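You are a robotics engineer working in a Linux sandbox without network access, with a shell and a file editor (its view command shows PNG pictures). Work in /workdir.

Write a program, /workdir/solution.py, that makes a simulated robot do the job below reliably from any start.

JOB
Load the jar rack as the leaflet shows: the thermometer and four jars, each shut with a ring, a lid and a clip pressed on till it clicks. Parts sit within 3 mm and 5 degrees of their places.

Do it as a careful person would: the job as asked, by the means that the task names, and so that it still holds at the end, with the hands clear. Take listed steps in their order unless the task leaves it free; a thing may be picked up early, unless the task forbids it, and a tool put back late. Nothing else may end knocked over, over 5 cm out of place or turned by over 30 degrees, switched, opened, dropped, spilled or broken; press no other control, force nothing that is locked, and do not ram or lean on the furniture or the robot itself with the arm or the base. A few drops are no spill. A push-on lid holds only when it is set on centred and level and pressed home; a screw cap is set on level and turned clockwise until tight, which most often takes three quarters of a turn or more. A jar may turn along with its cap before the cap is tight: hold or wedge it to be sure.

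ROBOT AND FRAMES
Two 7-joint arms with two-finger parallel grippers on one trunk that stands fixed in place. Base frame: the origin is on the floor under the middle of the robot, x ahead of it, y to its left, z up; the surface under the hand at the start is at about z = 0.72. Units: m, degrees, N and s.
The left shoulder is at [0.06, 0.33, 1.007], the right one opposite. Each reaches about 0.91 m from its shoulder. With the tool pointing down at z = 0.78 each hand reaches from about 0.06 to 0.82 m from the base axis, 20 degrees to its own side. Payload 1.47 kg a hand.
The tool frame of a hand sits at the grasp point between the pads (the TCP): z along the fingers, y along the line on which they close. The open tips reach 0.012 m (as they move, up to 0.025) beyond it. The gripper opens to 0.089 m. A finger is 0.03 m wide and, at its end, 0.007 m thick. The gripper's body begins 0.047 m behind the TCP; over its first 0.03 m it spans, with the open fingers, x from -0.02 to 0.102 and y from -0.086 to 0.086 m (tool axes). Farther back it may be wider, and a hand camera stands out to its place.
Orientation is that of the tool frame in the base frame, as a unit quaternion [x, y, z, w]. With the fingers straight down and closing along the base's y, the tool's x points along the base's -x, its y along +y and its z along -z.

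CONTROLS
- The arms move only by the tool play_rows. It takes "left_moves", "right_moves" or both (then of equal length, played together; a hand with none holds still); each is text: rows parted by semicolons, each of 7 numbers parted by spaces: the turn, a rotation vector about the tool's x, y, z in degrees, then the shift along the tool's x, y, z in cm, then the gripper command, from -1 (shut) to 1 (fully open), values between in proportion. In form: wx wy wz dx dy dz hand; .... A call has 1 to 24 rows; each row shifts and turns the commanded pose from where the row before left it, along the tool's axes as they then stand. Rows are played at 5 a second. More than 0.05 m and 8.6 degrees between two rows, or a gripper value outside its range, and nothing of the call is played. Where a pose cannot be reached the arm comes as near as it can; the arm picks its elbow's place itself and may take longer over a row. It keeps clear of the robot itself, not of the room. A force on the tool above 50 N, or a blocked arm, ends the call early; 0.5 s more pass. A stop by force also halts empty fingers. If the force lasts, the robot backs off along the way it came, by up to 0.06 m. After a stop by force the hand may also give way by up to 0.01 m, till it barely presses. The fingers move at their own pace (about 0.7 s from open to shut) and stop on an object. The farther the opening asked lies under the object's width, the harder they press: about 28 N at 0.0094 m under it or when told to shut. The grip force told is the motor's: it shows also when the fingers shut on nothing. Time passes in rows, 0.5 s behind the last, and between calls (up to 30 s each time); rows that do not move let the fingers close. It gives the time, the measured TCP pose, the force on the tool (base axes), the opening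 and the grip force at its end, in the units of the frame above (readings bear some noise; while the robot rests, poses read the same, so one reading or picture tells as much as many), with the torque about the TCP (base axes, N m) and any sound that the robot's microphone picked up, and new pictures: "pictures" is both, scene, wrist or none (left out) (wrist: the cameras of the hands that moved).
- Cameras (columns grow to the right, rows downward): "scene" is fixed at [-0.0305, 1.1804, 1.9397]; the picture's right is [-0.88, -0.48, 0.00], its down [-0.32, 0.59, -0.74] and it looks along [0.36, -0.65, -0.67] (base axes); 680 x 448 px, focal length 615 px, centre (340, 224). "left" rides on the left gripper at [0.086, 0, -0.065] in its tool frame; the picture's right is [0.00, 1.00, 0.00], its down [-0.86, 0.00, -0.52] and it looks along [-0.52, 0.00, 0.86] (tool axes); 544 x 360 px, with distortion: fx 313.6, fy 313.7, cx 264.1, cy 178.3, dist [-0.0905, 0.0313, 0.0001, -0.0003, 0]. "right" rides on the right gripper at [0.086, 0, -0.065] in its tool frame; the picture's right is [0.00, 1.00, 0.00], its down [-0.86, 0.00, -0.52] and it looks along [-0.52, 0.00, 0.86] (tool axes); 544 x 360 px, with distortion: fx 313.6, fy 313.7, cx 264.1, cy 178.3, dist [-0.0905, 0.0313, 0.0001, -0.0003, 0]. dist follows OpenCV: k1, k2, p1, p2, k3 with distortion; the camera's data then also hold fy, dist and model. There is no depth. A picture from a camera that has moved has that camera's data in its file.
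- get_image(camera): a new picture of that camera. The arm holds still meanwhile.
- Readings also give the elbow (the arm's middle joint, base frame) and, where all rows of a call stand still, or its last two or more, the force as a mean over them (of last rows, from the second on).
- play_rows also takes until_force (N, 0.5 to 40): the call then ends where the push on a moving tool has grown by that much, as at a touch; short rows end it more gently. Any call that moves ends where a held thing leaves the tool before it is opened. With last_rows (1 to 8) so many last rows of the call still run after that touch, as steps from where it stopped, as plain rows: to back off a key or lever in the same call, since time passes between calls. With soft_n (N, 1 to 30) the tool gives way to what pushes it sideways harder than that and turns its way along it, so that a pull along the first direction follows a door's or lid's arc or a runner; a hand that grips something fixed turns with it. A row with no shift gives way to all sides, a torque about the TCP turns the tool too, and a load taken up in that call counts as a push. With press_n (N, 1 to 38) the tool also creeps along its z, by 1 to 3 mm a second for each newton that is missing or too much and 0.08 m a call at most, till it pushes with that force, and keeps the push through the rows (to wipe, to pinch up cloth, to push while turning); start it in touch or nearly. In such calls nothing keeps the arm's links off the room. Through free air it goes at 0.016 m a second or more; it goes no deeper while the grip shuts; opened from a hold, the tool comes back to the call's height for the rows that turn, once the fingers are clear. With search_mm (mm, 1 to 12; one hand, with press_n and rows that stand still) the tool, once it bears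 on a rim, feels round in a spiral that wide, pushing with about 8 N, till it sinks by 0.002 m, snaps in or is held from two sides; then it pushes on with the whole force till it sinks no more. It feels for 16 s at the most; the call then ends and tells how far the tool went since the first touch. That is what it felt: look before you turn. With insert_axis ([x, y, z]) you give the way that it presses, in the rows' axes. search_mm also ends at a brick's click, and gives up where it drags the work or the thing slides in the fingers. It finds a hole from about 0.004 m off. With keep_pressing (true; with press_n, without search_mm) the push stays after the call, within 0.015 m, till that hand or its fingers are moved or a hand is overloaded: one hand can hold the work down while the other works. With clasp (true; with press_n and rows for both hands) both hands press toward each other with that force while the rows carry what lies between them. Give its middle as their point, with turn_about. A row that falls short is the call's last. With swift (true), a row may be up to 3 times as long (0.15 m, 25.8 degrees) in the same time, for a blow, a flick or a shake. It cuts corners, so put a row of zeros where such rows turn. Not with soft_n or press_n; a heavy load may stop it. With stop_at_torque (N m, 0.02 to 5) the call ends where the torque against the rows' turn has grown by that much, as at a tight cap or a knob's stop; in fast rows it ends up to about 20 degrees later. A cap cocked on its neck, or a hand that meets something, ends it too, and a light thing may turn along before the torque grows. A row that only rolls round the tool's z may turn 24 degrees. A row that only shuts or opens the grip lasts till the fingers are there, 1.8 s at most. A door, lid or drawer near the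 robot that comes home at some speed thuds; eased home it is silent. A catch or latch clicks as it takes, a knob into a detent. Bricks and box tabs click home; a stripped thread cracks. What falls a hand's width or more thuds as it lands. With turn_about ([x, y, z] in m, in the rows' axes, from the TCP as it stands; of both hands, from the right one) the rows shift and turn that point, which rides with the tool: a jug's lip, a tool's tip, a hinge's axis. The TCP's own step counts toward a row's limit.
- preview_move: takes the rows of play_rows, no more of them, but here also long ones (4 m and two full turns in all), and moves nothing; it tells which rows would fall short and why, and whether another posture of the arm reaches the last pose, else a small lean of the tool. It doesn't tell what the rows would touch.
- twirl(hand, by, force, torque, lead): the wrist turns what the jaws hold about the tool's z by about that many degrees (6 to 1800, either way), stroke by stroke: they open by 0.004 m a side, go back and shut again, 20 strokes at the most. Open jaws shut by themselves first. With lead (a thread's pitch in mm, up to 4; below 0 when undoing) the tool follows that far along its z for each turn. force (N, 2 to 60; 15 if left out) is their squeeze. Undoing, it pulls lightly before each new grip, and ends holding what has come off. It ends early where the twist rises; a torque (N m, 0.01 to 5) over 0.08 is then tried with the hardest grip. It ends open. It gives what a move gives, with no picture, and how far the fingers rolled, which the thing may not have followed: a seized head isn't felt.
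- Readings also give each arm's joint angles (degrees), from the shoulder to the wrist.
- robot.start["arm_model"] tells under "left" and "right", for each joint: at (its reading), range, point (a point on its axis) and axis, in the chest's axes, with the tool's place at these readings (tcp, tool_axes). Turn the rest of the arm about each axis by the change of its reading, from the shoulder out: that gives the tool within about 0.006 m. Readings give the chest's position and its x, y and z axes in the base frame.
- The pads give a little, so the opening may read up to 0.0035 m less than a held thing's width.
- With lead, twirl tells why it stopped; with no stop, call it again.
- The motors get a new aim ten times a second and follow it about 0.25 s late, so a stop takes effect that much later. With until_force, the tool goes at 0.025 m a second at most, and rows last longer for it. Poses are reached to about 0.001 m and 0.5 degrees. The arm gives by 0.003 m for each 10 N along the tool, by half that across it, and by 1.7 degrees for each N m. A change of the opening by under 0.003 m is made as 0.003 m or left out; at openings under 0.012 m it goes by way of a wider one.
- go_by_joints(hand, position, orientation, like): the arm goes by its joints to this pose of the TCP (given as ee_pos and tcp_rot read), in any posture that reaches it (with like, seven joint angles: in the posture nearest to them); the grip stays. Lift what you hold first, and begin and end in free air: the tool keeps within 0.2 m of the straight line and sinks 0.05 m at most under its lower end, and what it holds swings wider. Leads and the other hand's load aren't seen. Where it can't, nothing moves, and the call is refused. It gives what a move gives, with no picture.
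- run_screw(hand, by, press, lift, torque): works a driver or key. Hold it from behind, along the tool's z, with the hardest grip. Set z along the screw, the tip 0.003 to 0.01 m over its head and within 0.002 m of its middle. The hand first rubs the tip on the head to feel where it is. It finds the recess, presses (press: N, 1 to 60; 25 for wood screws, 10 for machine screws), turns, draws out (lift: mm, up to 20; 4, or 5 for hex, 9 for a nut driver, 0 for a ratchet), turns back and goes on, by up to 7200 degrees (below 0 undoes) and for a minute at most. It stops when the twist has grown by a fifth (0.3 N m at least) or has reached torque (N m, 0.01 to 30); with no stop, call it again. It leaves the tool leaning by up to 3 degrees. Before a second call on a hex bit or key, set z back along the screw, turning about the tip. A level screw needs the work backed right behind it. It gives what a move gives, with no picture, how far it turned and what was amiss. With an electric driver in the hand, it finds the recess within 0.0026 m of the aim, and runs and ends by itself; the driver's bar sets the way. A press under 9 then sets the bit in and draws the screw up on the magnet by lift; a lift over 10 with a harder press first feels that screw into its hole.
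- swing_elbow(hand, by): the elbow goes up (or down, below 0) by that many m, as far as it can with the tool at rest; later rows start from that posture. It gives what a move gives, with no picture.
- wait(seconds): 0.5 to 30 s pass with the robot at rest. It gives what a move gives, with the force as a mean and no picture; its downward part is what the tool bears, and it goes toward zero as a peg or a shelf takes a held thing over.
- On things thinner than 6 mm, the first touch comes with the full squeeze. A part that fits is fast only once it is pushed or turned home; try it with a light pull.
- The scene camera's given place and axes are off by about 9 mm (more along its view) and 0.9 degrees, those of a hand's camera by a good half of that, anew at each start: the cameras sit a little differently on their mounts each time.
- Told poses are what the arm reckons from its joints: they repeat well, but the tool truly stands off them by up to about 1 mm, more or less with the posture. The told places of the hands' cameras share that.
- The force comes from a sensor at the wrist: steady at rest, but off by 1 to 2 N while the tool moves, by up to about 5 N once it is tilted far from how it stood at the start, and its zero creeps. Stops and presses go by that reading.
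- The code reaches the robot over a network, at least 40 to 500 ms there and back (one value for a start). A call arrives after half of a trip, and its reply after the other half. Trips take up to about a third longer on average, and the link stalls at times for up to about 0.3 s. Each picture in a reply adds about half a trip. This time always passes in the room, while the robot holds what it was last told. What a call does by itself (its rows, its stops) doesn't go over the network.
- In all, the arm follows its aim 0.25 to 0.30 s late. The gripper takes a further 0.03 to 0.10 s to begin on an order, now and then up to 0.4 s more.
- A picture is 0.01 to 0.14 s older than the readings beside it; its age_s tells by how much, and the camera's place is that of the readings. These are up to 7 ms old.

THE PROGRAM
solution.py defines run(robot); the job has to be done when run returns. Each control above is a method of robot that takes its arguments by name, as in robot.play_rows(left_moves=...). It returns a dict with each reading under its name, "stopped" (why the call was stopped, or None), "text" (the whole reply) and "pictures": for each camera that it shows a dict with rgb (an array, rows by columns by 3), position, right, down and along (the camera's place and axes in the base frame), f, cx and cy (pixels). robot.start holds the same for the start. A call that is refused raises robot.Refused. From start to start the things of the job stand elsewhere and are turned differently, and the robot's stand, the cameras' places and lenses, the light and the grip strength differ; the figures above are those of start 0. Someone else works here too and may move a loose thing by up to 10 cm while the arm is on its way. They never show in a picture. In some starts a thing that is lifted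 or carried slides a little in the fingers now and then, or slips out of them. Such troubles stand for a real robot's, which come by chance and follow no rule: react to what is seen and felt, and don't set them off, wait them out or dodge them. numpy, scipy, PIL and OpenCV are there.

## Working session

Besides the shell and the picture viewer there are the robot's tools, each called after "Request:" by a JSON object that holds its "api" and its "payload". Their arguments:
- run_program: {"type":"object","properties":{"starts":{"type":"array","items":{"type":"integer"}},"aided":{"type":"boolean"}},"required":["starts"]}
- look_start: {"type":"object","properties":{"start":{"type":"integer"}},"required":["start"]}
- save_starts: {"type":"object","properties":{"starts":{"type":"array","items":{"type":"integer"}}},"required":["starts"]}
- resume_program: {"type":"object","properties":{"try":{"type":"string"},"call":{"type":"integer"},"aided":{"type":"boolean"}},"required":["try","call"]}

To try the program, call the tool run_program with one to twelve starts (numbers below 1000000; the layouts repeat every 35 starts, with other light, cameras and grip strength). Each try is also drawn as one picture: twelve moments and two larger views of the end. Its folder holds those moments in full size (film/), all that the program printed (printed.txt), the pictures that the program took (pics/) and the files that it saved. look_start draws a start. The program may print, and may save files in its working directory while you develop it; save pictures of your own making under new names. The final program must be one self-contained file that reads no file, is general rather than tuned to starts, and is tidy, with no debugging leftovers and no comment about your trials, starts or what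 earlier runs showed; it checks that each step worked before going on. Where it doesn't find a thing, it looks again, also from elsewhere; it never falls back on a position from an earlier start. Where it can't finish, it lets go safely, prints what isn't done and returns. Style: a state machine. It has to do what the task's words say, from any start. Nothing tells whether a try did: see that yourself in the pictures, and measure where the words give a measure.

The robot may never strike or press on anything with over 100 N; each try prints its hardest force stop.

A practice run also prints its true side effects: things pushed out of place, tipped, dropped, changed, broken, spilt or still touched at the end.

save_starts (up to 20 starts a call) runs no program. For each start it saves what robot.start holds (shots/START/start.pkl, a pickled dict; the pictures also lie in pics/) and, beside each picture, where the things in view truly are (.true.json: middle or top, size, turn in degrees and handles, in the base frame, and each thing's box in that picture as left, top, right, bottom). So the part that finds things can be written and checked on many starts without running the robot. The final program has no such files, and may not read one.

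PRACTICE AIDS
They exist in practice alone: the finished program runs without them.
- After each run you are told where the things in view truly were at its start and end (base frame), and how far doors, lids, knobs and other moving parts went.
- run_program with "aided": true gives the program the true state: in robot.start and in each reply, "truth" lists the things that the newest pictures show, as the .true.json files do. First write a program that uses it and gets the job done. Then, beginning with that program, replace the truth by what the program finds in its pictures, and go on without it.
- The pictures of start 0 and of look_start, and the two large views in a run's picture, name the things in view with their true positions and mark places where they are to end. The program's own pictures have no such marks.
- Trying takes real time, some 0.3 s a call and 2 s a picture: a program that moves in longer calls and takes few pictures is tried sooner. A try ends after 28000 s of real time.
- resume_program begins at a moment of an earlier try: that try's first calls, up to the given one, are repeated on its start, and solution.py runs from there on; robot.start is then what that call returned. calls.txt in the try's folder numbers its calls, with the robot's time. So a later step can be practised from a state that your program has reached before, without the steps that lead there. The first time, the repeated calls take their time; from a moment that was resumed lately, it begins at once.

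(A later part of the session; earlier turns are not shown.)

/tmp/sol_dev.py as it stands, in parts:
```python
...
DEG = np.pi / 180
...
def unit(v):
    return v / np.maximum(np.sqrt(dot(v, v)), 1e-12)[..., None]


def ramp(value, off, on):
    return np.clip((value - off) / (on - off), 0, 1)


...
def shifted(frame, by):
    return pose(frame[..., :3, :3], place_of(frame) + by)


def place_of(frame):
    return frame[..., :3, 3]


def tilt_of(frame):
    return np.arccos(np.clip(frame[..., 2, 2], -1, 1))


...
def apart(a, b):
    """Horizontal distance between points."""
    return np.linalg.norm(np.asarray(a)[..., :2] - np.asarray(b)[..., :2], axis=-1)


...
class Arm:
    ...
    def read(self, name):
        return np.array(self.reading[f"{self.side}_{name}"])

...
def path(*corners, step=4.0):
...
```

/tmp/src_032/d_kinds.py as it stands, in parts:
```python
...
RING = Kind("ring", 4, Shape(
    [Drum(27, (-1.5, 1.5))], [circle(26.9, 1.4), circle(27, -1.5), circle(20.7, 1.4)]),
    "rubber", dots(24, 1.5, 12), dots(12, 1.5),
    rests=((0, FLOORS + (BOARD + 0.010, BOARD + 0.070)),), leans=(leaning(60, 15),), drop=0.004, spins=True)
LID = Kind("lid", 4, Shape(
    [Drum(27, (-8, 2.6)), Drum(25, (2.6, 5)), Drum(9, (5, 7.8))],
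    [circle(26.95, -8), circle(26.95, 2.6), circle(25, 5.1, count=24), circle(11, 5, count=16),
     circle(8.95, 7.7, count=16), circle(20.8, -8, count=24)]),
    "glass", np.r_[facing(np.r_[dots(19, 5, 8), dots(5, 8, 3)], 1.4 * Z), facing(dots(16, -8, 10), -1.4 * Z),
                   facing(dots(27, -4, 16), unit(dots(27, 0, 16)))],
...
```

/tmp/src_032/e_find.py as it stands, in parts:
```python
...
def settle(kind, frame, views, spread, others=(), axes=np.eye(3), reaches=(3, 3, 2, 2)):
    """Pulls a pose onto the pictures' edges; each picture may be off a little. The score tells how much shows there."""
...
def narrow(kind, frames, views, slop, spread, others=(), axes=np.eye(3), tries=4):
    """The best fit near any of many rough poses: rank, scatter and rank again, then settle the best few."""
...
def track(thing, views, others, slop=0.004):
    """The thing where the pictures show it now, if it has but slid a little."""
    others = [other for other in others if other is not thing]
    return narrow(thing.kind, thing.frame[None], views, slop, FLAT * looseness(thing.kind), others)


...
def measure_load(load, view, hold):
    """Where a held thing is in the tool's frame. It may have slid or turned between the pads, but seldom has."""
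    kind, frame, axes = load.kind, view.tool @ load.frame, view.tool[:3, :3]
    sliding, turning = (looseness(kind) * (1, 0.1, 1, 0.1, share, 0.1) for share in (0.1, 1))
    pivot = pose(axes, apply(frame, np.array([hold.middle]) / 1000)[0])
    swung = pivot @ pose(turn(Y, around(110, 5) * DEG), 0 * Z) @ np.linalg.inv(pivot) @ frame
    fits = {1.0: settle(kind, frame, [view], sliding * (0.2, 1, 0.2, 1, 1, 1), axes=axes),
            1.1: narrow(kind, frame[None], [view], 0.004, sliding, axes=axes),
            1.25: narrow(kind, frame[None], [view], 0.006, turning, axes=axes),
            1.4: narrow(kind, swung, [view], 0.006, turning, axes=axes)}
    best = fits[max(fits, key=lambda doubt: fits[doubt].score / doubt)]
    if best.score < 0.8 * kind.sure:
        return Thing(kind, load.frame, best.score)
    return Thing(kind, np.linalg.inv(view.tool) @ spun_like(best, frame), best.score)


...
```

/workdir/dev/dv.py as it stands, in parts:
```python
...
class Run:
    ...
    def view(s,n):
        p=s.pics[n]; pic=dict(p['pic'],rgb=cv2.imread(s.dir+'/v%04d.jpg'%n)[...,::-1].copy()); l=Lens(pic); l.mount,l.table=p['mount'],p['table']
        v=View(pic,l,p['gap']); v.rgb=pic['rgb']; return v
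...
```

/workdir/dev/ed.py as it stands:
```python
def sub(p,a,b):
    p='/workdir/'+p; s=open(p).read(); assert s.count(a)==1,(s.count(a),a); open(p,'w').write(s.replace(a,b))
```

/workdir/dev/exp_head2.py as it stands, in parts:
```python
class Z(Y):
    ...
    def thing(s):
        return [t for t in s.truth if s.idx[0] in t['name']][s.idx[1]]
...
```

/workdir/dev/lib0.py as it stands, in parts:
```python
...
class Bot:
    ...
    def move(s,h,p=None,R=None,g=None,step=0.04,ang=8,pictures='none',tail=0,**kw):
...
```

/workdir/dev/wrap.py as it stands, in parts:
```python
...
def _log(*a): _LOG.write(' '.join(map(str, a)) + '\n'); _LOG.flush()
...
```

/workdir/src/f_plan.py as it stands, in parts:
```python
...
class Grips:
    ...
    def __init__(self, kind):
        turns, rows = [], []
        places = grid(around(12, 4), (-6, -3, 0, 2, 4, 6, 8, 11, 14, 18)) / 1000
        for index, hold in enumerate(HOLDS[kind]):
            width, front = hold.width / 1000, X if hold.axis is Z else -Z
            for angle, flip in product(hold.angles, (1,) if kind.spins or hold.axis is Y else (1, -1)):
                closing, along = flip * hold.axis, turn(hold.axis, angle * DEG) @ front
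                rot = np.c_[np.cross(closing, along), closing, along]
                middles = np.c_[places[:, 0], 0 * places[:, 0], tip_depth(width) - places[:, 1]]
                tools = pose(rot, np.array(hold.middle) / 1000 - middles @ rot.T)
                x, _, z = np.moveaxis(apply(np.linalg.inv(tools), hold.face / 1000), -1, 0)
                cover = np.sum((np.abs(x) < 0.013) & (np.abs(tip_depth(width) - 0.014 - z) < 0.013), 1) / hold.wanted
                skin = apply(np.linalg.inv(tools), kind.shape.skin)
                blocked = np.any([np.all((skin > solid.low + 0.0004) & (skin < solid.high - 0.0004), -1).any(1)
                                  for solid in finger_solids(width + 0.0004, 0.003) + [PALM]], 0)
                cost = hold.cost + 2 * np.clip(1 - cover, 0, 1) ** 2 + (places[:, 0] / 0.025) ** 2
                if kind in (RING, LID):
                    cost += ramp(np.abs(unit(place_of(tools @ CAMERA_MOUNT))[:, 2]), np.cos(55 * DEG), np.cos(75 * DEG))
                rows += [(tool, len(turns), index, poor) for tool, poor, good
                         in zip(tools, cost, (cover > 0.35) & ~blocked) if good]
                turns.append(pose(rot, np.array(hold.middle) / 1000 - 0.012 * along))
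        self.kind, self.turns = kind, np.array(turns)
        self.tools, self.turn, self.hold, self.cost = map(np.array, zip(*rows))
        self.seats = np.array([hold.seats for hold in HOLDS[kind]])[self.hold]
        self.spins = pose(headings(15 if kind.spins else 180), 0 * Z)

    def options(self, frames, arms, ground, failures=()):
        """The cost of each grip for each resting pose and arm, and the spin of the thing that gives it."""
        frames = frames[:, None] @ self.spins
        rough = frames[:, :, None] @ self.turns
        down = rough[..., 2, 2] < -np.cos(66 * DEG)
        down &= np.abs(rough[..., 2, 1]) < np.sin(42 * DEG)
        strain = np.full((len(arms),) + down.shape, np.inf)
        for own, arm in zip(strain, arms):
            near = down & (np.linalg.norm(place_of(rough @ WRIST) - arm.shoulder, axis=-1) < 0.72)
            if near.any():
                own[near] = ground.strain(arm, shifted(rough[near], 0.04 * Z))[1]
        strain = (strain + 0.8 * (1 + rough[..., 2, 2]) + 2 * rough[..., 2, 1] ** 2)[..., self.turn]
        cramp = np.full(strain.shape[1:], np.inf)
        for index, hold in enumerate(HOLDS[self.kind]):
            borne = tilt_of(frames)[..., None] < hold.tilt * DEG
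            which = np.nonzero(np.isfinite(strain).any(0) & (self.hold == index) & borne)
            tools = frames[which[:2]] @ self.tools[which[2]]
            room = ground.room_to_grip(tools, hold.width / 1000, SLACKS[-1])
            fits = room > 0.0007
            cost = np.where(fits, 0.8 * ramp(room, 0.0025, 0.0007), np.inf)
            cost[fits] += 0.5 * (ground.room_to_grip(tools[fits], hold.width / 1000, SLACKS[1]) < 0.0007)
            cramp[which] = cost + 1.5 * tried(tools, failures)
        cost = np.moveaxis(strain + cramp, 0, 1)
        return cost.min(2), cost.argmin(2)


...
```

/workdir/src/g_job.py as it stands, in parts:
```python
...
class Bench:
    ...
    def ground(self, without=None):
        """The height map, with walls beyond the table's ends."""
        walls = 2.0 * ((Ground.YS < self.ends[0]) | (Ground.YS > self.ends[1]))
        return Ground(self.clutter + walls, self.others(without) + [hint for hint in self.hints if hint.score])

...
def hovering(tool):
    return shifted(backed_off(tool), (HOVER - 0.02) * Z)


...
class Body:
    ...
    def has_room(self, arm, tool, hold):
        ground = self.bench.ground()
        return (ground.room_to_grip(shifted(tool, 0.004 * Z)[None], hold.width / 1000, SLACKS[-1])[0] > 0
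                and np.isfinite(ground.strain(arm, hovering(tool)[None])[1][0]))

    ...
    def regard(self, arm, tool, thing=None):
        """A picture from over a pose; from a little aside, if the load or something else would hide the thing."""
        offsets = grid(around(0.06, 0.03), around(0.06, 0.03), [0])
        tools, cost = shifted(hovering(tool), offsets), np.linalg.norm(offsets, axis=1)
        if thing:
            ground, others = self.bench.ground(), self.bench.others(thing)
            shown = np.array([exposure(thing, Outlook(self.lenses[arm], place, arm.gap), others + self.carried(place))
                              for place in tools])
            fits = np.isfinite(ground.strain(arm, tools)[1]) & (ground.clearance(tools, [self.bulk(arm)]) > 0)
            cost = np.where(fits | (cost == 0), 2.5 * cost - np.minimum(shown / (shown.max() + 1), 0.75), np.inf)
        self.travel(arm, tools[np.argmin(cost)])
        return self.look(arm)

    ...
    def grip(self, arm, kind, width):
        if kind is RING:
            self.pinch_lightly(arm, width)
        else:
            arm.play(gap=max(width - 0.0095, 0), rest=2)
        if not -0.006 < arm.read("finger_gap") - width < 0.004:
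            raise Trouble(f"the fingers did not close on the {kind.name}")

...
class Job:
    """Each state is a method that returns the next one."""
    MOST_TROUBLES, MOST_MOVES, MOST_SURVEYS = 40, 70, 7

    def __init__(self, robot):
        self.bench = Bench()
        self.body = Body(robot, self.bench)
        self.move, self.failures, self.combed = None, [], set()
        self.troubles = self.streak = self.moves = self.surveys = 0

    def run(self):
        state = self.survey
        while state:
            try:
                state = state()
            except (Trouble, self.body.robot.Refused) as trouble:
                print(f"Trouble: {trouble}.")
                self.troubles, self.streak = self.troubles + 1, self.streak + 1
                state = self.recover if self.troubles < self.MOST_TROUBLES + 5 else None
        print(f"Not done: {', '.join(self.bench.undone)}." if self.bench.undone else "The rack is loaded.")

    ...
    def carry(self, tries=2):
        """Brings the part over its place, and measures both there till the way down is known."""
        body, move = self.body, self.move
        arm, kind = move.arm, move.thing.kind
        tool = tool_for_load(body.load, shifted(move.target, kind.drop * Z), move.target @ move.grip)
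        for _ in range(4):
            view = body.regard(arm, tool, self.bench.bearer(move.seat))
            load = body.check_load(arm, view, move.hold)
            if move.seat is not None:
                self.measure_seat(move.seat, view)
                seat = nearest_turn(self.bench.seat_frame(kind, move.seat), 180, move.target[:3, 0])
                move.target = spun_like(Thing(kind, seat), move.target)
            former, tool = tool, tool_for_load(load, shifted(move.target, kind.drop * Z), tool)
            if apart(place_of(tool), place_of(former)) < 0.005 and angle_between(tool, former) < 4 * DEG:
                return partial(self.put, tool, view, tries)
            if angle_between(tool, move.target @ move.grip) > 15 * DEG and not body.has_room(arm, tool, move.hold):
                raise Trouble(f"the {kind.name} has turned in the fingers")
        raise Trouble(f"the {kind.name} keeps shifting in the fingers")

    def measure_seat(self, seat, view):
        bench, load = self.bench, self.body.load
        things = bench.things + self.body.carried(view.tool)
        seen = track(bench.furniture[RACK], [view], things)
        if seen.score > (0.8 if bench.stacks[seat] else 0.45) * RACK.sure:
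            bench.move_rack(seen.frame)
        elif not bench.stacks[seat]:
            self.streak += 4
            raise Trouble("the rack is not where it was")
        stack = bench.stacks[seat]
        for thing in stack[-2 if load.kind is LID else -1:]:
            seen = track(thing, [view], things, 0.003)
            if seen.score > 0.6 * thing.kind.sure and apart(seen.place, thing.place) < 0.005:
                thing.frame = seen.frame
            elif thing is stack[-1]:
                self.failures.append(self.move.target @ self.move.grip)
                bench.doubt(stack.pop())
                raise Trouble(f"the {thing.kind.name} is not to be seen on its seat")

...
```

```bash
cd /workdir; cat dev/ed.py; cat dev/t10.py; cat dev/par.sh; cat dev/wrap.py; cat dev/dv.py
```

```text
def sub(p,a,b):
    p='/workdir/'+p; s=open(p).read(); assert s.count(a)==1,(s.count(a),a); open(p,'w').write(s.replace(a,b))
from pv import *
KN={k.name:k for k in FURNITURE+PARTS}
SEAT={JAR:.049,RING:.0805,LID:.089,CLIP:.090,THERMOMETER:.078}
for s in map(int,sys.argv[2:]):
    th,cl=pickle.load(open(f'/tmp/scene_{s}.pkl','rb')); things=[Thing(KN[n],f) for n,f in th]; rack=things[0]
    V=calibrated(s)[0]; ends=table_ends([v for v in V if v.eye[2]>1.1])+(-.02,.02); mid=(things[1].place[1]+things[2].place[1])/2; print(s,(1000*(ends-mid)).round(),end=' ')
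    if 'W' in sys.argv[1]: cl=cl+2.*((Ground.YS<ends[0])|(Ground.YS>ends[1]))
    rb=Stub(s%35); arms=[Arm(rb,x) for x in('left','right')]; out=[]; t0=time.time(); done=[]
    R=max(rack.frame[:3,:3]@headings(90),key=lambda r:r[1,0])
    for k in PARTS:
        seats={i:pose(R,apply(rack.frame,np.r_[c/1000,SEAT[k]][None])[0]) for i,c in enumerate(CUPS if k.count==4 else CUPS[:1]*0)}; out.append(k.name[:4])
        if k.name[0] not in sys.argv[1]:
            for t,f in zip([t for t in things if t.kind is k],seats.values()): t.frame=f
            out.pop(); continue
        for n in range(14):
            loose=[t for t in things if t.kind is k and t not in done]
            if not loose: break
            m=plan_move(loose,seats,arms,lambda x:Ground(cl,[t for t in things if t is not x]),())
            if m is None: out.append('NOWAY%s'%[(t.place*1000).round().tolist() for t in loose]); break
            tl=lambda f:round(np.arccos(np.clip(-(f@m.grip)[2,2],-1,1))/DEG*np.sign((f@m.grip)[2,0]+1e-6))
            out.append('%s%d:%d>%d%s(%.1f)'%(m.arm.side[0],HOLDS[k].index(m.hold),tl(m.source),tl(m.target),'' if m.seat is not None else 'st%d'%round(tilt_of(m.target)/DEG),0))
            m.thing.frame=m.target
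            if m.seat is not None: done.append(m.thing); del seats[m.seat]
    print(s,'%.0fs'%(time.time()-t0),' '.join(out),flush=True)
#!/bin/bash
# par.sh script args : runs on both halves of the data sets
python "$@" 35 36 42 47 55 60 59 65 > /tmp/a1.txt 2>&1 & sleep 1.5; python "$@" 43 46 52 53 57 66 39 > /tmp/a2.txt 2>&1; wait; cat /tmp/a1.txt /tmp/a2.txt


# ======== dev wrapper (not part of the final program)
import pickle, time as _time, traceback
_MT = 9
_LOG = open('log.txt', 'w'); _S = dict(n=0, t=0.0, truth=[], job=None, depth=0, cpu=_time.process_time())
_NAMES = {'jar rack': 'rack', 'cherry jar': 'jar', 'rubber sealing ring': 'ring', 'glass jar lid': 'lid', 'preserving thermometer': 'thermometer', 'spring clip': 'clip'}
np.set_printoptions(precision=1, suppress=True, linewidth=200)
def _log(*a): _LOG.write(' '.join(map(str, a)) + '\n'); _LOG.flush()
def _desc(t):
    if t is None: return 'None'
    s = '%s %.2f (%.1f %.1f %.1f) t%.1f' % (t.kind.name[:5], t.score, *(1000 * t.place), tilt_of(t.frame) / DEG)
    if not t.kind.spins: s += ' y%.1f' % (np.arctan2(t.frame[1, 0], t.frame[0, 0]) / DEG)
    tr = [x for x in _S['truth'] if _NAMES.get(x['name']) == t.kind.name and apart(x['centre'], t.place) < .02 and abs(x['centre'][2] - t.place[2]) < .04]
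    if tr: s += ' ERR %s t%s y%s' % (1000 * (t.place - tr[0]['centre']), tr[0]['tilt'], tr[0]['yaw'])
    return s
def _wrapfit(name):
    f = globals()[name]
    def g(*a, **k):
        _S['depth'] += name in ('refit', 'find_parts', 'find_furniture')
        try: r = f(*a, **k)
        finally: _S['depth'] -= name in ('refit', 'find_parts', 'find_furniture')
        if _S['depth'] == 0 and r is not None:
            for t in (r[:6] if isinstance(r, list) else [r]):
                _log('    ', name, _desc(t)); _S.setdefault('fits', []).append((_S.get('pic'), name, t.kind.name, t.frame.copy(), t.score))
        return r
    globals()[name] = g
for _n in ('narrow', 'refit', 'find_parts', 'find_furniture'): _wrapfit(_n)
class _Spy:
    def __init__(s, r): s.r = r; s.start = r.start; s.Refused = r.Refused
    def __getattr__(s, name):
        def g(**k):
            _S['n'] += 1
            try: r = getattr(s.r, name)(**k)
            except s.r.Refused as e: _log('  REFUSED', name, e); raise
            _S['t'] = r.get('t', _S['t'])
            if r.get('truth'): _S['truth'] = r['truth']
            if name == 'get_image':
                p = dict(r['pictures'][k['camera']]); _S['pic'] = _S['n']; cv2.imwrite('v%04d.jpg' % _S['n'], p.pop('rgb')[..., ::-1], [1, 95])
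                j = _S['job']; arm = [a for a in j.body.arms if a.side == k['camera']][0]; l = j.body.lenses[arm]
                _S.setdefault('pics', {})[_S['n']] = dict(pic=p, side=arm.side, gap=float(arm.read('finger_gap')), mount=l.mount.copy(), table=l.table, truth=r.get('truth'), aim=arm.aim.copy(), things=[(t.kind.name, t.frame.copy()) for t in j.bench.things], load=j.body.load and (j.body.load.kind.name, j.body.load.frame))
                _log('  #%d look %s' % (_S['n'], arm.side), np.round(arm.joints / DEG).astype(int))
            else:
                side = k.get('hand') or ('left' if 'left_moves' in k else 'right')
                notes = [l for l in r['text'].split('\n') if any(w in l for w in ('heard', 'short', 'left the', 'slid', 'slip'))]
                mv = k.get(side + '_moves', '')
                if name != 'play_rows' or r['stopped'] or notes or 'until_force' in k or _S.get('loud') or float(r[side + '_grip_force']) > .25 and mv.count(';') < 3:
                    _log('  #%d %s %s' % (_S['n'], name, k.get('by', '')), 1000 * np.array(r[side + '_ee_pos']), 'F', np.array(r[side + '_ft_force']), 'gap %.1f/%.2f %.2fN' % (1000 * r[side + '_finger_gap'], (float(mv.split()[-1]) + 1) * 44.45 if mv else 0, r[side + '_grip_force']), (r['stopped'] or '')[:60], *[n[:90] for n in notes])
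            return r
        return g
def _wrapstate(name):
    f = getattr(Job, name)
    def g(self, *a):
        _S['job'] = self
        _log('%s #%d t=%.0f cpu=%.0f' % (name.upper(), _S['n'], _S['t'], _time.process_time() - _S['cpu']))
        try: r = f(self, *a)
        except Trouble as e: _log('  TROUBLE', e); raise
        finally: pickle.dump(dict(pics=_S.get('pics'), fits=_S.get('fits')), open('dev.pkl', 'wb'))
        m = self.move
        if name == 'choose' and m and r == self.grasp and m.target is None: _log('  MOVE', _desc(m.thing), m.arm.side, 'HANDOVER')
        elif name == 'choose' and m and r == self.grasp:
            tl = lambda f: round(np.arccos(np.clip(-(f @ m.grip)[2, 2], -1, 1)) / DEG * np.sign((f @ m.grip)[2, 0] + 1e-6))
            _log('  MOVE', _desc(m.thing), m.arm.side, 'hold', HOLDS[m.thing.kind].index(m.hold), '%d>%d' % (tl(m.source), tl(m.target)), 'seat', m.seat, 1000 * place_of(m.target), 't%.0f' % (tilt_of(m.target) / DEG), 'held', 1000 * place_of(np.linalg.inv(m.grip)))
        return r
    g.__name__ = name; setattr(Job, name, g)
for _n in _STATES: _wrapstate(_n)
_ml = measure_load
def measure_load(load, view, hold):
    r = _ml(load, view, hold)
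    if r: _log('    load', 1000 * r.place, 'change', 1000 * (r.place - load.place), rotvec(r.frame[:3, :3] @ load.frame[:3, :3].T) / DEG)
    return r
_lower = Body.lower
def _lo(self, *a, **k):
    r = _lower(self, *a, **k); _log('    left', np.round(1000 * r[1], 1), 'touch' * r[0]); return r
Body.lower = _lo
def run(robot):
    Job.MOST_TROUBLES = _MT
    try: Job(_Spy(robot)).run()
    except Exception: _log(traceback.format_exc()); print(traceback.format_exc()[-600:])
    _log('END t=%.0f' % _S['t'])
# load a run's pictures
import sys,os,time,pickle,glob; sys.path.insert(0,'/workdir/dev')
from pv import *
KINDS={k.name:k for k in FURNITURE+PARTS}
class Run:
    def __init__(s,name):
        s.dir=glob.glob('/workdir/runs/%s*'%name)[0]; d=pickle.load(open(s.dir+'/dev.pkl','rb')); s.pics,s.fits=d['pics'],d['fits']
    def view(s,n):
        p=s.pics[n]; pic=dict(p['pic'],rgb=cv2.imread(s.dir+'/v%04d.jpg'%n)[...,::-1].copy()); l=Lens(pic); l.mount,l.table=p['mount'],p['table']
        v=View(pic,l,p['gap']); v.rgb=pic['rgb']; return v
    def things(s,n): return [Thing(KINDS[k],f) for k,f in s.pics[n]['things']]
    def load(s,n):
        l=s.pics[n]['load']; return l and Thing(KINDS[l[0]],l[1])
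    def fitted(s,n): return [Thing(KINDS[k],f,sc) for m,_,k,f,sc in s.fits if m==n]
    def truth(s,n,kind,near):
        return min((t for t in s.pics[n]['truth'] if NAMES[t['name']] is kind),key=lambda t:np.linalg.norm(t['centre']-near))
```

```bash
cd /workdir
python - <<'E'
import sys; sys.path.insert(0,'dev')
from ed import sub
sub('src/d_kinds.py','drop=0.004','drop=0.006')
sub('src/f_plan.py','''                if kind in (RING, LID):
''','''                if kind is RING:
                    cost += 1.5 * ramp(places[:, 1], 0.006, 0.001) + ramp(np.abs(places[:, 0]), 0.005, 0.013)
                if kind in (RING, LID):
''')
s=open('dev/t10.py').read()
s=s.replace("tilt_of(m.target)/DEG),0))","tilt_of(m.target)/DEG),0)+'[%d,%d]'%tuple((1000*place_of(np.linalg.inv(m.grip)))[[0,2]].round()))").replace("(%.1f)'%","%.0s'%")
open('dev/t10.py','w').write(s)
E
cat dev/pv.py | head -40; time dev/par.sh dev/t10.py rW
```

```text
# perception test helpers
import sys,os,time; sys.path.insert(0,'/workdir/dev')
os.environ['OPENBLAS_NUM_THREADS']='1'
from off import *; build(['a_base.py','b_arm.py','c_view.py','d_kinds.py','e_find.py']+[p for p in ('f_plan.py',) if os.path.exists('/workdir/src/'+p)]); from sol_dev import *
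from data import load; from sheet import sheet
np.set_printoptions(precision=1,suppress=True,linewidth=170); cv2.setNumThreads(1)
ALL=(35,36,42,47,55,60,59,65,43,46,52,53,57,66,39)
NAMES={'jar rack':RACK,'cherry jar':JAR,'rubber sealing ring':RING,'glass jar lid':LID,'preserving thermometer':THERMOMETER,'spring clip':CLIP}
def views(s):
    d=load(s); L={v['side']:Lens(v['pic']) for v in d['views']}; V=[]
    for v in d['views']:
        w=View(v['pic'],L[v['side']],v['gap']); w.rgb=v['pic']['rgb']; w.tag=v['tag']; w.side=v['side']; V.append(w)
    return V,L,d['truth']
def draw(v,things,k=2,box=None):
    im=cv2.resize((255*(v.rgb[...,::-1]/255.)**.8).astype(np.uint8),None,fx=k,fy=k,interpolation=cv2.INTER_CUBIC)
    for t in things:
        P,T,sh=t.kind.shape.outline(t.frame,v.eye)
        for p in (v.project(P[sh])+.5)*k-.5:
            if np.abs(p).max()<5000: cv2.circle(im,tuple((p*16).round().astype(int)),14,(0,255,0),-1,cv2.LINE_AA,4)
        p=(v.project(t.place[None])[0]*k)
        if np.abs(p).max()<5000: cv2.putText(im,'%.2f'%t.score,tuple(p.astype(int)),0,.45,(255,0,255),1)
    return im
def crop(v,things,c,half,size=300):
    k=size/2/(half*v.scale(c)); im=draw(v,things,k); u=(v.project(c[None])[0]+.5)*k
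    return cv2.getRectSubPix(im,(size,size),(float(u[0]),float(u[1])))
def rmout():
    if os.path.exists('/workdir/out/a.png'): os.remove('/workdir/out/a.png')
def calibrated(s):
    V,L,T=views(s); c,fr=pickle.load(open(f'/tmp/cal_{s}.pkl','rb'))
    for k,l in L.items(): l.mount,l.table=c[k]
    return V,[Thing(k,f) for k,f in zip(FURNITURE,fr)],T
def report(found,T,kind):
    tr=[t for t in T if NAMES[t['name']] is kind]; out=[]; used=set()
    for f in found:
        d=[np.linalg.norm(f.place-t['centre']) for t in tr]; i=int(np.argmin(d))
        if d[i]<.025: used.add(i); out.append('%.2f/%.1f/%d'%(f.score,d[i]*1000,round(tilt_of(f.frame)/DEG-tr[i]['tilt'])))
        else: out.append('%.2f@%d,%d,%d,t%d'%(f.score,*(f.place*1000),tilt_of(f.frame)/DEG))
    return ' '.join(out+['MISS%s t%d'%(tr[i]['centre'],tr[i]['tilt']) for i in range(len(tr)) if i not in used])
35 [-685.  681.] 35 6s ring l0:-7>-7[0,18] l0:14>14[-4,18] l0:0>0[0,16] l0:0>0[0,16]
36 [-682.  684.] 36 5s ring l0:0>0[0,16] l0:0>0[0,16] l0:0>0[0,16] l0:0>0[0,16]
42 [-682.  684.] 42 3s ring r0:28>28[-12,18] r0:21>21[-8,18] r0:7>7[4,18] r0:7>7[0,18]
47 [-685.  681.] 47 5s ring r0:7>7[0,18] l0:0>0[0,16] l0:0>0[0,16] l0:0>0[0,16]
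55 [-688.  678.] 55 5s ring l0:0>0[0,16] l0:0>0[0,16] l0:0>0[0,16] l0:0>0[0,16]
60 [-685.  561.] 60 5s ring l0:0>0[0,16] l0:0>0[0,16] l0:0>0[0,16] l0:0>0[0,16]
59 [-680.  686.] 59 4s ring r0:14>14[-4,18] r0:14>14[-4,18] r0:-7>-7[0,18] r0:7>7[0,18]
65 [-683.  683.] 65 4s ring r0:7>7[0,18] r0:7>7[0,18] r0:7>7[-4,18] r0:7>7[-4,18]
43 [-687.  685.] 43 6s ring l0:-7>-7[0,18] l0:0>0[0,16] l0:0>0[0,16] l0:0>0[0,16]
46 [-683.  635.] 46 5s ring l0:0>0[0,16] l0:0>0[0,16] l0:0>0[0,16] l0:0>0[0,16]
52 [-684.  634.] 52 5s ring l0:7>7[4,18] l0:0>0[0,16] l0:0>0[0,16] l0:0>0[0,16]
53 [-685.  681.] 53 5s ring r0:7>7[0,18] l0:0>0[0,16] l0:0>0[0,16] l0:0>0[0,16]
57 [-683.  683.] 57 5s ring r0:0>0[0,16] l0:0>0[0,16] l0:0>0[0,16] l0:0>0[0,16]
66 [-682.  684.] 66 5s ring l0:0>0[0,16] l0:0>0[0,16] l0:0>0[0,16] l0:0>0[0,16]
39 [-685.  687.] 39 5s ring l0:7>7[0,18] r0:7>7[0,18] l0:7>7[0,18] l0:0>0[0,16]
real	0m42.411s
user	1m19.007s
sys	0m3.360s
```

```bash
cd /workdir; grep -n "TROUBLE" runs/032_start50/log.txt | head; cat dev/ll; n=$(grep -n "slipped out" runs/032_start50/log.txt | head -1 | cut -d: -f1); dev/ll 032_start50 $((n-45)) $((n+3)) 170
```

```text
95:  TROUBLE the jar slipped out of the fingers
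207:  TROUBLE the ring slipped out of the fingers
244:  TROUBLE a move was out of reach
251:  TROUBLE the ring slipped out of the fingers
#!/bin/bash
# ll RUN fromline toline : compact log by line numbers
sed -n "$2,$3p" /workdir/runs/$1/log.txt | grep -v ^CHOOSE | sed -E 's/ cpu=[0-9]+| t=[0-9]+//g; s/stopped in row [0-9]+ \(\w+ hand\): /!/; s/play_rows //; s/the force on the tool changed?/touch/; s/narrow //; s/ +/ /g; s/\[ /[/g; s/ \]/]/g' | cut -c1-${4:-160}
 jar 0.73 (749.9 15.8 837.9) t0.6
 jar 0.72 (749.9 15.8 837.9) t0.6
 load [-8.7 0. 44.1] change [0.7 0. 0.3] [-0. 0.1 -0.]
 rack 0.57 (708.1 61.8 720.0) t0.0 y85.5
PUT #47
 #48 [740.7 17.7 882.8] F [-0.2 -0.2 -2.4] gap 54.0/44.50 24.10N 
 #49 [741. 17.8 813.7] F [0. -0.1 -1.8] gap 54.0/44.50 24.30N !touch
 left -0.4 touch
VERIFY #52
 #54 look left [37 49 -19 67 16 46 -2]
 jar 0.76 (748.2 15.3 769.0) t0.0
 jar 0.77 (748.4 15.4 768.7) t0.5
 MOVE jar 0.71 (670.5 331.3 769.0) t0.0 left hold 0 20>20 seat 2 [754.4 101.4 769.] t0 held [-9.4 0. 43.8]
GRASP #54
 #56 look left [33 23 -34 113 16 29 1]
 jar 0.68 (670.6 331.6 769.0) t0.0
 #59 [664.4 330.1 814.1] F [0. 0. -0.8] gap 74.0/74.00 0.10N 
 left -0.0 
 #60 [664.4 330.2 814.5] F [-0.2 0. -0.6] gap 53.6/44.50 22.80N 
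CARRY #61
 #63 look left [34 36 -21 90 21 37 -16]
 jar 0.70 (724.5 131.7 836.9) t0.3
 jar 0.72 (724.9 131.7 837.1) t0.9
 jar 0.70 (725.1 131.7 837.2) t1.1
 load [-9.7 -0. 44.3] change [-0.3 -0. 0.5] [0.1 0.5 0.]
 rack 0.61 (708.3 61.8 720.0) t0.0 y85.6
PUT #63
 #64 [748.6 102.6 882.6] F [-0.2 -0.1 -2.6] gap 53.6/44.50 23.50N 
 #65 [749.3 102.9 814.5] F [-0.3 0. -2.] gap 53.6/44.50 22.50N !touch
 left -0.1 touch
VERIFY #68
 #70 look left [32 43 -20 77 20 43 -12]
 jar 0.76 (754.7 101.0 769.0) t0.0
 jar 0.75 (755.1 100.9 769.0) t0.8
 MOVE jar 0.68 (670.6 416.0 769.0) t0.0 left hold 0 10>10 seat 1 [662.1 22.1 769.] t0 held [-4.8 0. 45.]
GRASP #70
 #72 look left [18 29 -31 100 20 46 -13]
 jar 0.65 (670.5 416.7 769.0) t0.0
 #75 [666.8 416. 815.2] F [-0.2 0. -0.3] gap 74.0/74.00 0.10N 
 left 0.5 
 #76 [666.9 416. 815.4] F [-0.1 -0.4 -0.2] gap 53.2/44.50 22.40N 
CARRY #77
 #78 [667.6 326. 913.5] F [-0.3 0.4 -0.3] gap 44.9/44.50 0.10N !the held thing left the tool; heard: thud stopped in row 5 (left hand): the held thing left the tool; the 
 TROUBLE the jar slipped out of the fingers
RECOVER #78
INSPECT #81
```

```bash
cd /workdir; dev/ll 032_start50 208 256 190
```

```text
RECOVER #174
INSPECT #177
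 #179 look left [44 49 -30 66 18 58 -50]
 #181 look left [39 50 -43 70 43 62 30]
INSPECT #181
 #183 look left [29 34 -48 95 28 63 -27]
 #185 look left [38 20 -39 111 2 53 -90]
 find_parts ring 0.67 (585.4 425.9 740.5) t0.0
INSPECT #185
 #187 look left [22 24 -34 111 18 50 -112]
 #189 look left [4 36 -35 97 48 73 -71]
 find_parts ring 0.69 (585.2 426.1 740.5) t0.0
 refit ring 0.69 (585.2 426.1 740.5) t0.0
 MOVE ring 0.71 (585.5 300.3 740.5) t0.0 left hold 0 14>14 seat 2 [754.9 100.9 800.5] t0 held [-12. 0. 20.]
GRASP #189
 #191 look left [16 28 -19 103 21 63 -147]
 ring 0.39 (587.8 302.7 740.5) t0.0
 #194 [583.5 298.1 763.8] F [-0.4 -0.5 0.3] gap 74.0/74.00 0.10N 
 left 0.3 
 #195 [583.4 298.3 763.9] F [-0.8 0.3 0.5] gap 54.0/52.00 4.40N 
 #197 [583.4 298.4 763.9] F [-0.6 -0.2 0.5] gap 54.0/53.27 0.50N 
CARRY #198
 #200 look left [42 47 -37 72 32 56 -17]
 ring 0.27 (722.2 103.0 871.9) t2.5
 ring 0.65 (724.0 102.6 872.7) t14.4
 ring 0.65 (723.8 102.6 872.5) t14.2
 load [-14.8 -0.2 20.4] change [-2.8 -0.2 0.4] [0.5 14.2 0.1]
 rack 0.53 (708.2 62.0 720.0) t0.0 y85.3
 jar 0.74 (754.7 101.2 769.0) t0.0
 #201 [755.1 98.9 893.2] F [-0.2 -0.2 -0.2] gap 53.6/53.27 0.10N left hand out of reach, approached as far as the arm can: row 2 (row 2: the arm is stretch
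 #204 go_by_joints [559.5 158.7 1074.6] F [-0.4 -0.1 0.1] gap 53.6/0.00 0.10N 
 #205 [725.7 109.2 930.7] F [0.1 -0.4 0.] gap 53.6/53.27 0.10N left hand out of reach, approached as far as the arm can: row 9 (row 9: the arm is stretch
 TROUBLE a move was out of reach
RECOVER #206
 #207 look left [18 41 1 58 0 81 -1]
 ring 0.01 (675.7 125.6 943.4) t2.0
 ring 0.02 (665.5 128.8 959.7) t5.0
 ring 0.04 (677.3 124.5 950.6) t115.0
 load [-14.8 -0.2 20.4] change [0. 0. 0.] [0. 0. 0.]
 TROUBLE the ring slipped out of the fingers
RECOVER #207
INSPECT #210
 #212 look left [17 31 -6 90 12 47 41]
 #214 look left [25 43 1 69 -14 62 -5]
```

```bash
cd /workdir; python - <<'E'
import sys; sys.path.insert(0,'dev')
from ed import sub
sub('src/e_find.py','''    fits = {1.0: settle(kind, frame, [view], sliding * (0.2, 1, 0.2, 1, 1, 1), axes=axes),
            1.1: narrow(kind, frame[None], [view], 0.004, sliding, axes=axes),
            1.25: narrow(kind, frame[None], [view], 0.006, turning, axes=axes),
            1.4: narrow(kind, swung, [view], 0.006, turning, axes=axes)}
    best = fits[max(fits, key=lambda doubt: fits[doubt].score / doubt)]
''','''    fits = {0.0: settle(kind, frame, [view], sliding * (0.2, 1, 0.2, 1, 1, 1), axes=axes),
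            0.05: narrow(kind, frame[None], [view], 0.004, sliding, axes=axes),
            0.11: narrow(kind, frame[None], [view], 0.006, turning, axes=axes),
            0.15: narrow(kind, swung, [view], 0.006, turning, axes=axes)}
    best = fits[max(fits, key=lambda doubt: fits[doubt].score - doubt)]
''')
sub('src/g_job.py','''np.isfinite(ground.strain(arm, hovering(tool)[None])[1][0]))''','''np.isfinite(ground.strain(arm, shifted(tool, 0.04 * Z)[None])[1][0]))''')
sub('src/g_job.py','''move.target @ move.grip) > 15 * DEG and''','''move.target @ move.grip) > 6 * DEG and''')
sub('src/g_job.py','''            cost = np.where(fits | (cost == 0), 2.5 * cost - np.minimum(shown / (shown.max() + 1), 0.75), np.inf)
''','''            cost = 2.5 * cost - np.minimum(shown / (shown.max() + 1), 0.75) + np.where(fits, 0, 1 + 100 * cost)
''')
sub('src/f_plan.py','''        strain = (strain + 0.8 * (1 + rough[..., 2, 2]) + 2 * rough[..., 2, 1] ** 2)[..., self.turn]
''','''        grazing_view = ramp(-rough[..., 2, 0], np.sin(45 * DEG), np.sin(60 * DEG))
        strain = (strain + 0.8 * (1 + rough[..., 2, 2]) + 2 * rough[..., 2, 1] ** 2 + 3 * grazing_view)[..., self.turn]
''')
sub('src/g_job.py','''            seen = track(thing, [view], things, 0.003)
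            if seen.score > 0.6 * thing.kind.sure and apart(seen.place, thing.place) < 0.005:
                thing.frame = seen.frame
''','''            seen, sight = track(thing, [view], things, 0.003), unit(view.eye - thing.place)
            unsure = ramp(sight[2], np.sin(30 * DEG), np.sin(12 * DEG)) * sight * (1, 1, 0)
            frame = shifted(seen.frame, unsure * (sight @ (thing.place - seen.place)))
            if seen.score > 0.6 * thing.kind.sure and apart(place_of(frame), thing.place) < 0.005:
                thing.frame = frame
''')
E
time dev/par.sh dev/t10.py cW; cat dev/t13.py; cat dev/par2.sh
```

```text
35 [-685.  681.] 35 45s clip r1:60>-30[-14,16] r1:-21>60st0[7,22] l0:20>20[-5,37] r1:2>20st90[-1,22] r1:60>-30[-14,16] r1:12>40st90[-2,26] r1:60>-30[-14,16]
36 [-682.  684.] 36 32s clip r0:10>10[-3,38] l1:-40>50[6,22] r1:-26>60[11,19] l2:23>10st90[0,25] r1:60>-30[-14,16]
42 [-682.  684.] 42 24s clip l1:-30>-30[-1,18] l0:0>0st0[0,36] r1:30>30[1,18] l1:31>-40[-10,16] l2:0>0st90[0,23] l1:50>-40[-10,21]
47 [-685.  681.] 47 30s clip r0:0>0[0,36] r1:-30>60st0[7,22] l0:0>0[0,36] r1:10>10st90[-7,20] l1:60>-30[-14,16]
55 [-688.  678.] 55 41s clip r0:10>10[-3,38] r2:0>0st90[0,23] r1:60>-30[-14,16] r2:10>10st90[0,25] l1:60>-30[-14,16] r1:0>0st90[3,21] l1:60>-30[-14,16]
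60 [-685.  561.] 60 42s clip r1:60>-30[-14,16] r1:7>-10st90[-3,21] l1:60>-30[-14,16] r1:10>10st90[-7,20] r1:60>-30[-14,16] r2:14>30st90[-12,23] l1:60>-30[-14,16]
59 [-680.  686.] 59 29s clip l2:0>0st90[0,23] l1:50>-40[-10,21] l1:0>0st90[3,21] l1:50>-40[-10,21] l1:-30>60st0[3,22] l0:-30>-30[8,38] l2:-12>0st90[0,23] l1:60>-30[-14,16]
65 [-683.  683.] 65 27s clip l2:0>0st90[0,23] l1:60>-30[-14,16] l2:12>0st90[0,23] l1:50>-40[-10,21] l1:-10>0st90[-3,21] l1:60>-30[-14,16] l1:10>10st90[3,21] l1:60>-30[-14,16]
43 [-687.  685.] 43 31s clip l2:21>10st90[0,25] r1:60>-30[-14,16] r4:43>-10st90[-5,25] r1:60>-30[-14,16]
46 [-683.  635.] 46 33s clip r1:50>-40[-10,21] r1:60>-30[-14,16] r1:0>0st90[3,21] r1:60>-30[-14,16] r4:23>-10st90[-5,25] r1:60>-30[-14,16]
52 [-684.  634.] 52 33s clip r1:-30>-30[-1,18] r1:50>50[2,19] r2:0>0st90[0,23] r1:50>-40[-10,21] r2:20>20st90[-4,25] r1:50>-40[-10,21]
53 [-685.  681.] 53 55s clip r1:-2>0st90[-3,21] l1:60>-30[-14,16] r1:10>10st90[3,21] r1:60>-30[-14,16] r2:10>10st90[0,25] l1:60>-30[-14,16] r2:13>-10st90[0,25] l1:60>-30[-14,16]
57 [-683.  683.] 57 29s clip r1:50>-40[-10,21] r1:60>-30[-14,16] r1:10>10st90[-3,20] r1:60>-30[-14,16] r2:8>20st90[-4,25] l1:50>-40[-10,21]
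66 [-682.  684.] 66 50s clip r2:0>0st90[0,23] r1:60>-30[-14,16] r1:-26>60[11,19] r2:-10>-10st90[0,25] r1:60>-30[-14,16] r1:40>-50[-14,17]
39 [-685.  687.] 39 43s clip r1:10>10[1,18] r1:11>-20st90[1,22] l1:60>-30[-14,16] r2:7>20st90[-8,23] l1:60>-30[-14,16] r1:13>30st90[3,25] l1:50>-40[-10,21]
from dv import *
import re
for s in sys.argv[1:]:
    r=Run('031_start'+s); hold=0; n=None; cnt=0
    for l in open(r.dir+'/log.txt'):
        m=re.search(r'MOVE .* hold (\d)',l)
        if m: hold=int(m.group(1))
        m=re.match(r'  #(\d+) look',l)
        if m: n=int(m.group(1))
        if l.startswith('    load'):
            ld=r.load(n); new=measure_load(ld,r.view(n),HOLDS[ld.kind][hold]); a=angle_between(new.frame,ld.frame)/DEG; cnt+=1
            if a>6 or new.score<.25: print(s,n,ld.kind.name,hold,'%.2f turned %.0f'%(new.score,a),'| was',re.sub(' +',' ',l.split('change')[1].strip()))
    print(s,cnt,'loads')
#!/bin/bash
cd /workdir/dev; python "$@" 42 46 52 65 66 69 > /tmp/a1.txt 2>&1 & sleep 1.5; python "$@" 72 73 75 76 79 80 > /tmp/a2.txt 2>&1; wait; cat /tmp/a1.txt /tmp/a2.txt
real	4m38.490s
user	8m56.793s
sys	0m8.988s
```

```bash
cd /workdir; python - <<'E'
import sys; sys.path.insert(0,'dev')
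from ed import sub
sub('src/g_job.py','''            except (Trouble, self.body.robot.Refused) as trouble:''','''            except (Trouble, self.body.robot.Refused, ValueError, IndexError) as trouble:''')
sub('src/g_job.py','''    """Each state is a method that returns the next one."""''','''    """Each state is a method that returns the next one. A refusal, or a fit that lacks data, is trouble too."""''')
sub('dev/wrap.py','''        except Trouble as e: _log('  TROUBLE', e); raise
''','''        except Trouble as e: _log('  TROUBLE', e); raise
        except Exception: _log('  TROUBLE EXC', traceback.format_exc()); raise
''')
E
time dev/par2.sh t13.py; cat dev/mk.py
```

```text
42 19 loads
46 20 loads
52 139 jar 1 0.61 turned 7 | was [-2.8 -0. 1.3] [-0. -6.2 0. ]
52 22 loads
65 78 jar 0 0.51 turned 82 | was [0. 0. 0.] [0. 0. 0.]
65 113 jar 0 0.37 turned 19 | was [ 6. -0.3 0.8] [-0.3 18.7 0.1]
65 161 jar 0 0.49 turned 30 | was [0. 0. 0.] [0. 0. 0.]
65 207 jar 0 0.61 turned 21 | was [-9.9 0.1 -1.8] [ 0.3 -21.3 0. ]
65 257 jar 0 0.65 turned 18 | was [-8.4 0.2 -1.5] [ -0.5 -18.4 -0. ]
65 308 jar 0 0.64 turned 20 | was [-8.7 -0.1 -1.1] [ 0.3 -20. 0. ]
65 18 loads
66 53 jar 0 0.39 turned 67 | was [0.9 0.4 9.5] [-0.6 14.1 0. ]
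66 55 jar 0 0.22 turned 0 | was [ 0.3 0.1 -0.2] [-0.2 0.2 0. ]
66 23 loads
69 536 clip 1 0.21 turned 0 | was [0. 0. 0.] [0. 0. 0.]
69 548 clip 1 0.12 turned 0 | was [0. 0. 0.] [0. 0. 0.]
69 585 clip 4 0.10 turned 0 | was [0. 0. 0.] [0. 0. 0.]
69 19 loads
72 20 loads
73 19 loads
75 19 loads
76 18 loads
79 23 loads
80 76 jar 0 0.71 turned 51 | was [-5.6 0.4 -0.7] [ 0.1 -18. 0. ]
80 118 jar 0 0.68 turned 15 | was [-6.9 0.2 -1.3] [ -0.4 -14.6 -0.1]
80 136 jar 0 0.63 turned 20 | was [ 7.8 -0.2 2.9] [ 0.3 19.4 0.1]
80 155 jar 1 0.22 turned 0 | was [0. 0. 0.] [0. 0. 0.]
80 323 ring 0 0.02 turned 0 | was [0. 0. 0.] [0. 0. 0.]
80 372 ring 0 0.03 turned 0 | was [0. 0. 0.] [0. 0. 0.]
80 11 loads
# mk.py [final] : builds solution.py
import sys,glob,re
src=''.join(open(p).read() for p in sorted(glob.glob('/workdir/src/[a-z]_*.py')))
if sys.argv[1:2]!=['final']:
    job=src[src.index('class Job'):]
    states=sorted(set(re.findall(r'(?:return|else|=|partial\() ?self\.(\w+)(?=[ ,\n])',job))&set(re.findall(r'def (\w+)',job)))
    src+='\n_STATES = %r\n'%states+open('/workdir/dev/wrap.py').read()
    for extra in sys.argv[1:]: src+=open('/workdir/dev/'+extra).read()
    print(states)
open('/workdir/solution.py','w').write(src); compile(src,'s','exec')
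real	0m30.616s
user	0m55.641s
sys	0m0.549s
```

```bash
cd /workdir; python dev/mk.py; cp -r src /tmp/src_033
```

```text
['carry', 'choose', 'comb', 'finish', 'grasp', 'hand_over', 'inspect', 'press_home', 'put', 'recover', 'sort_out', 'survey', 'verify']
```

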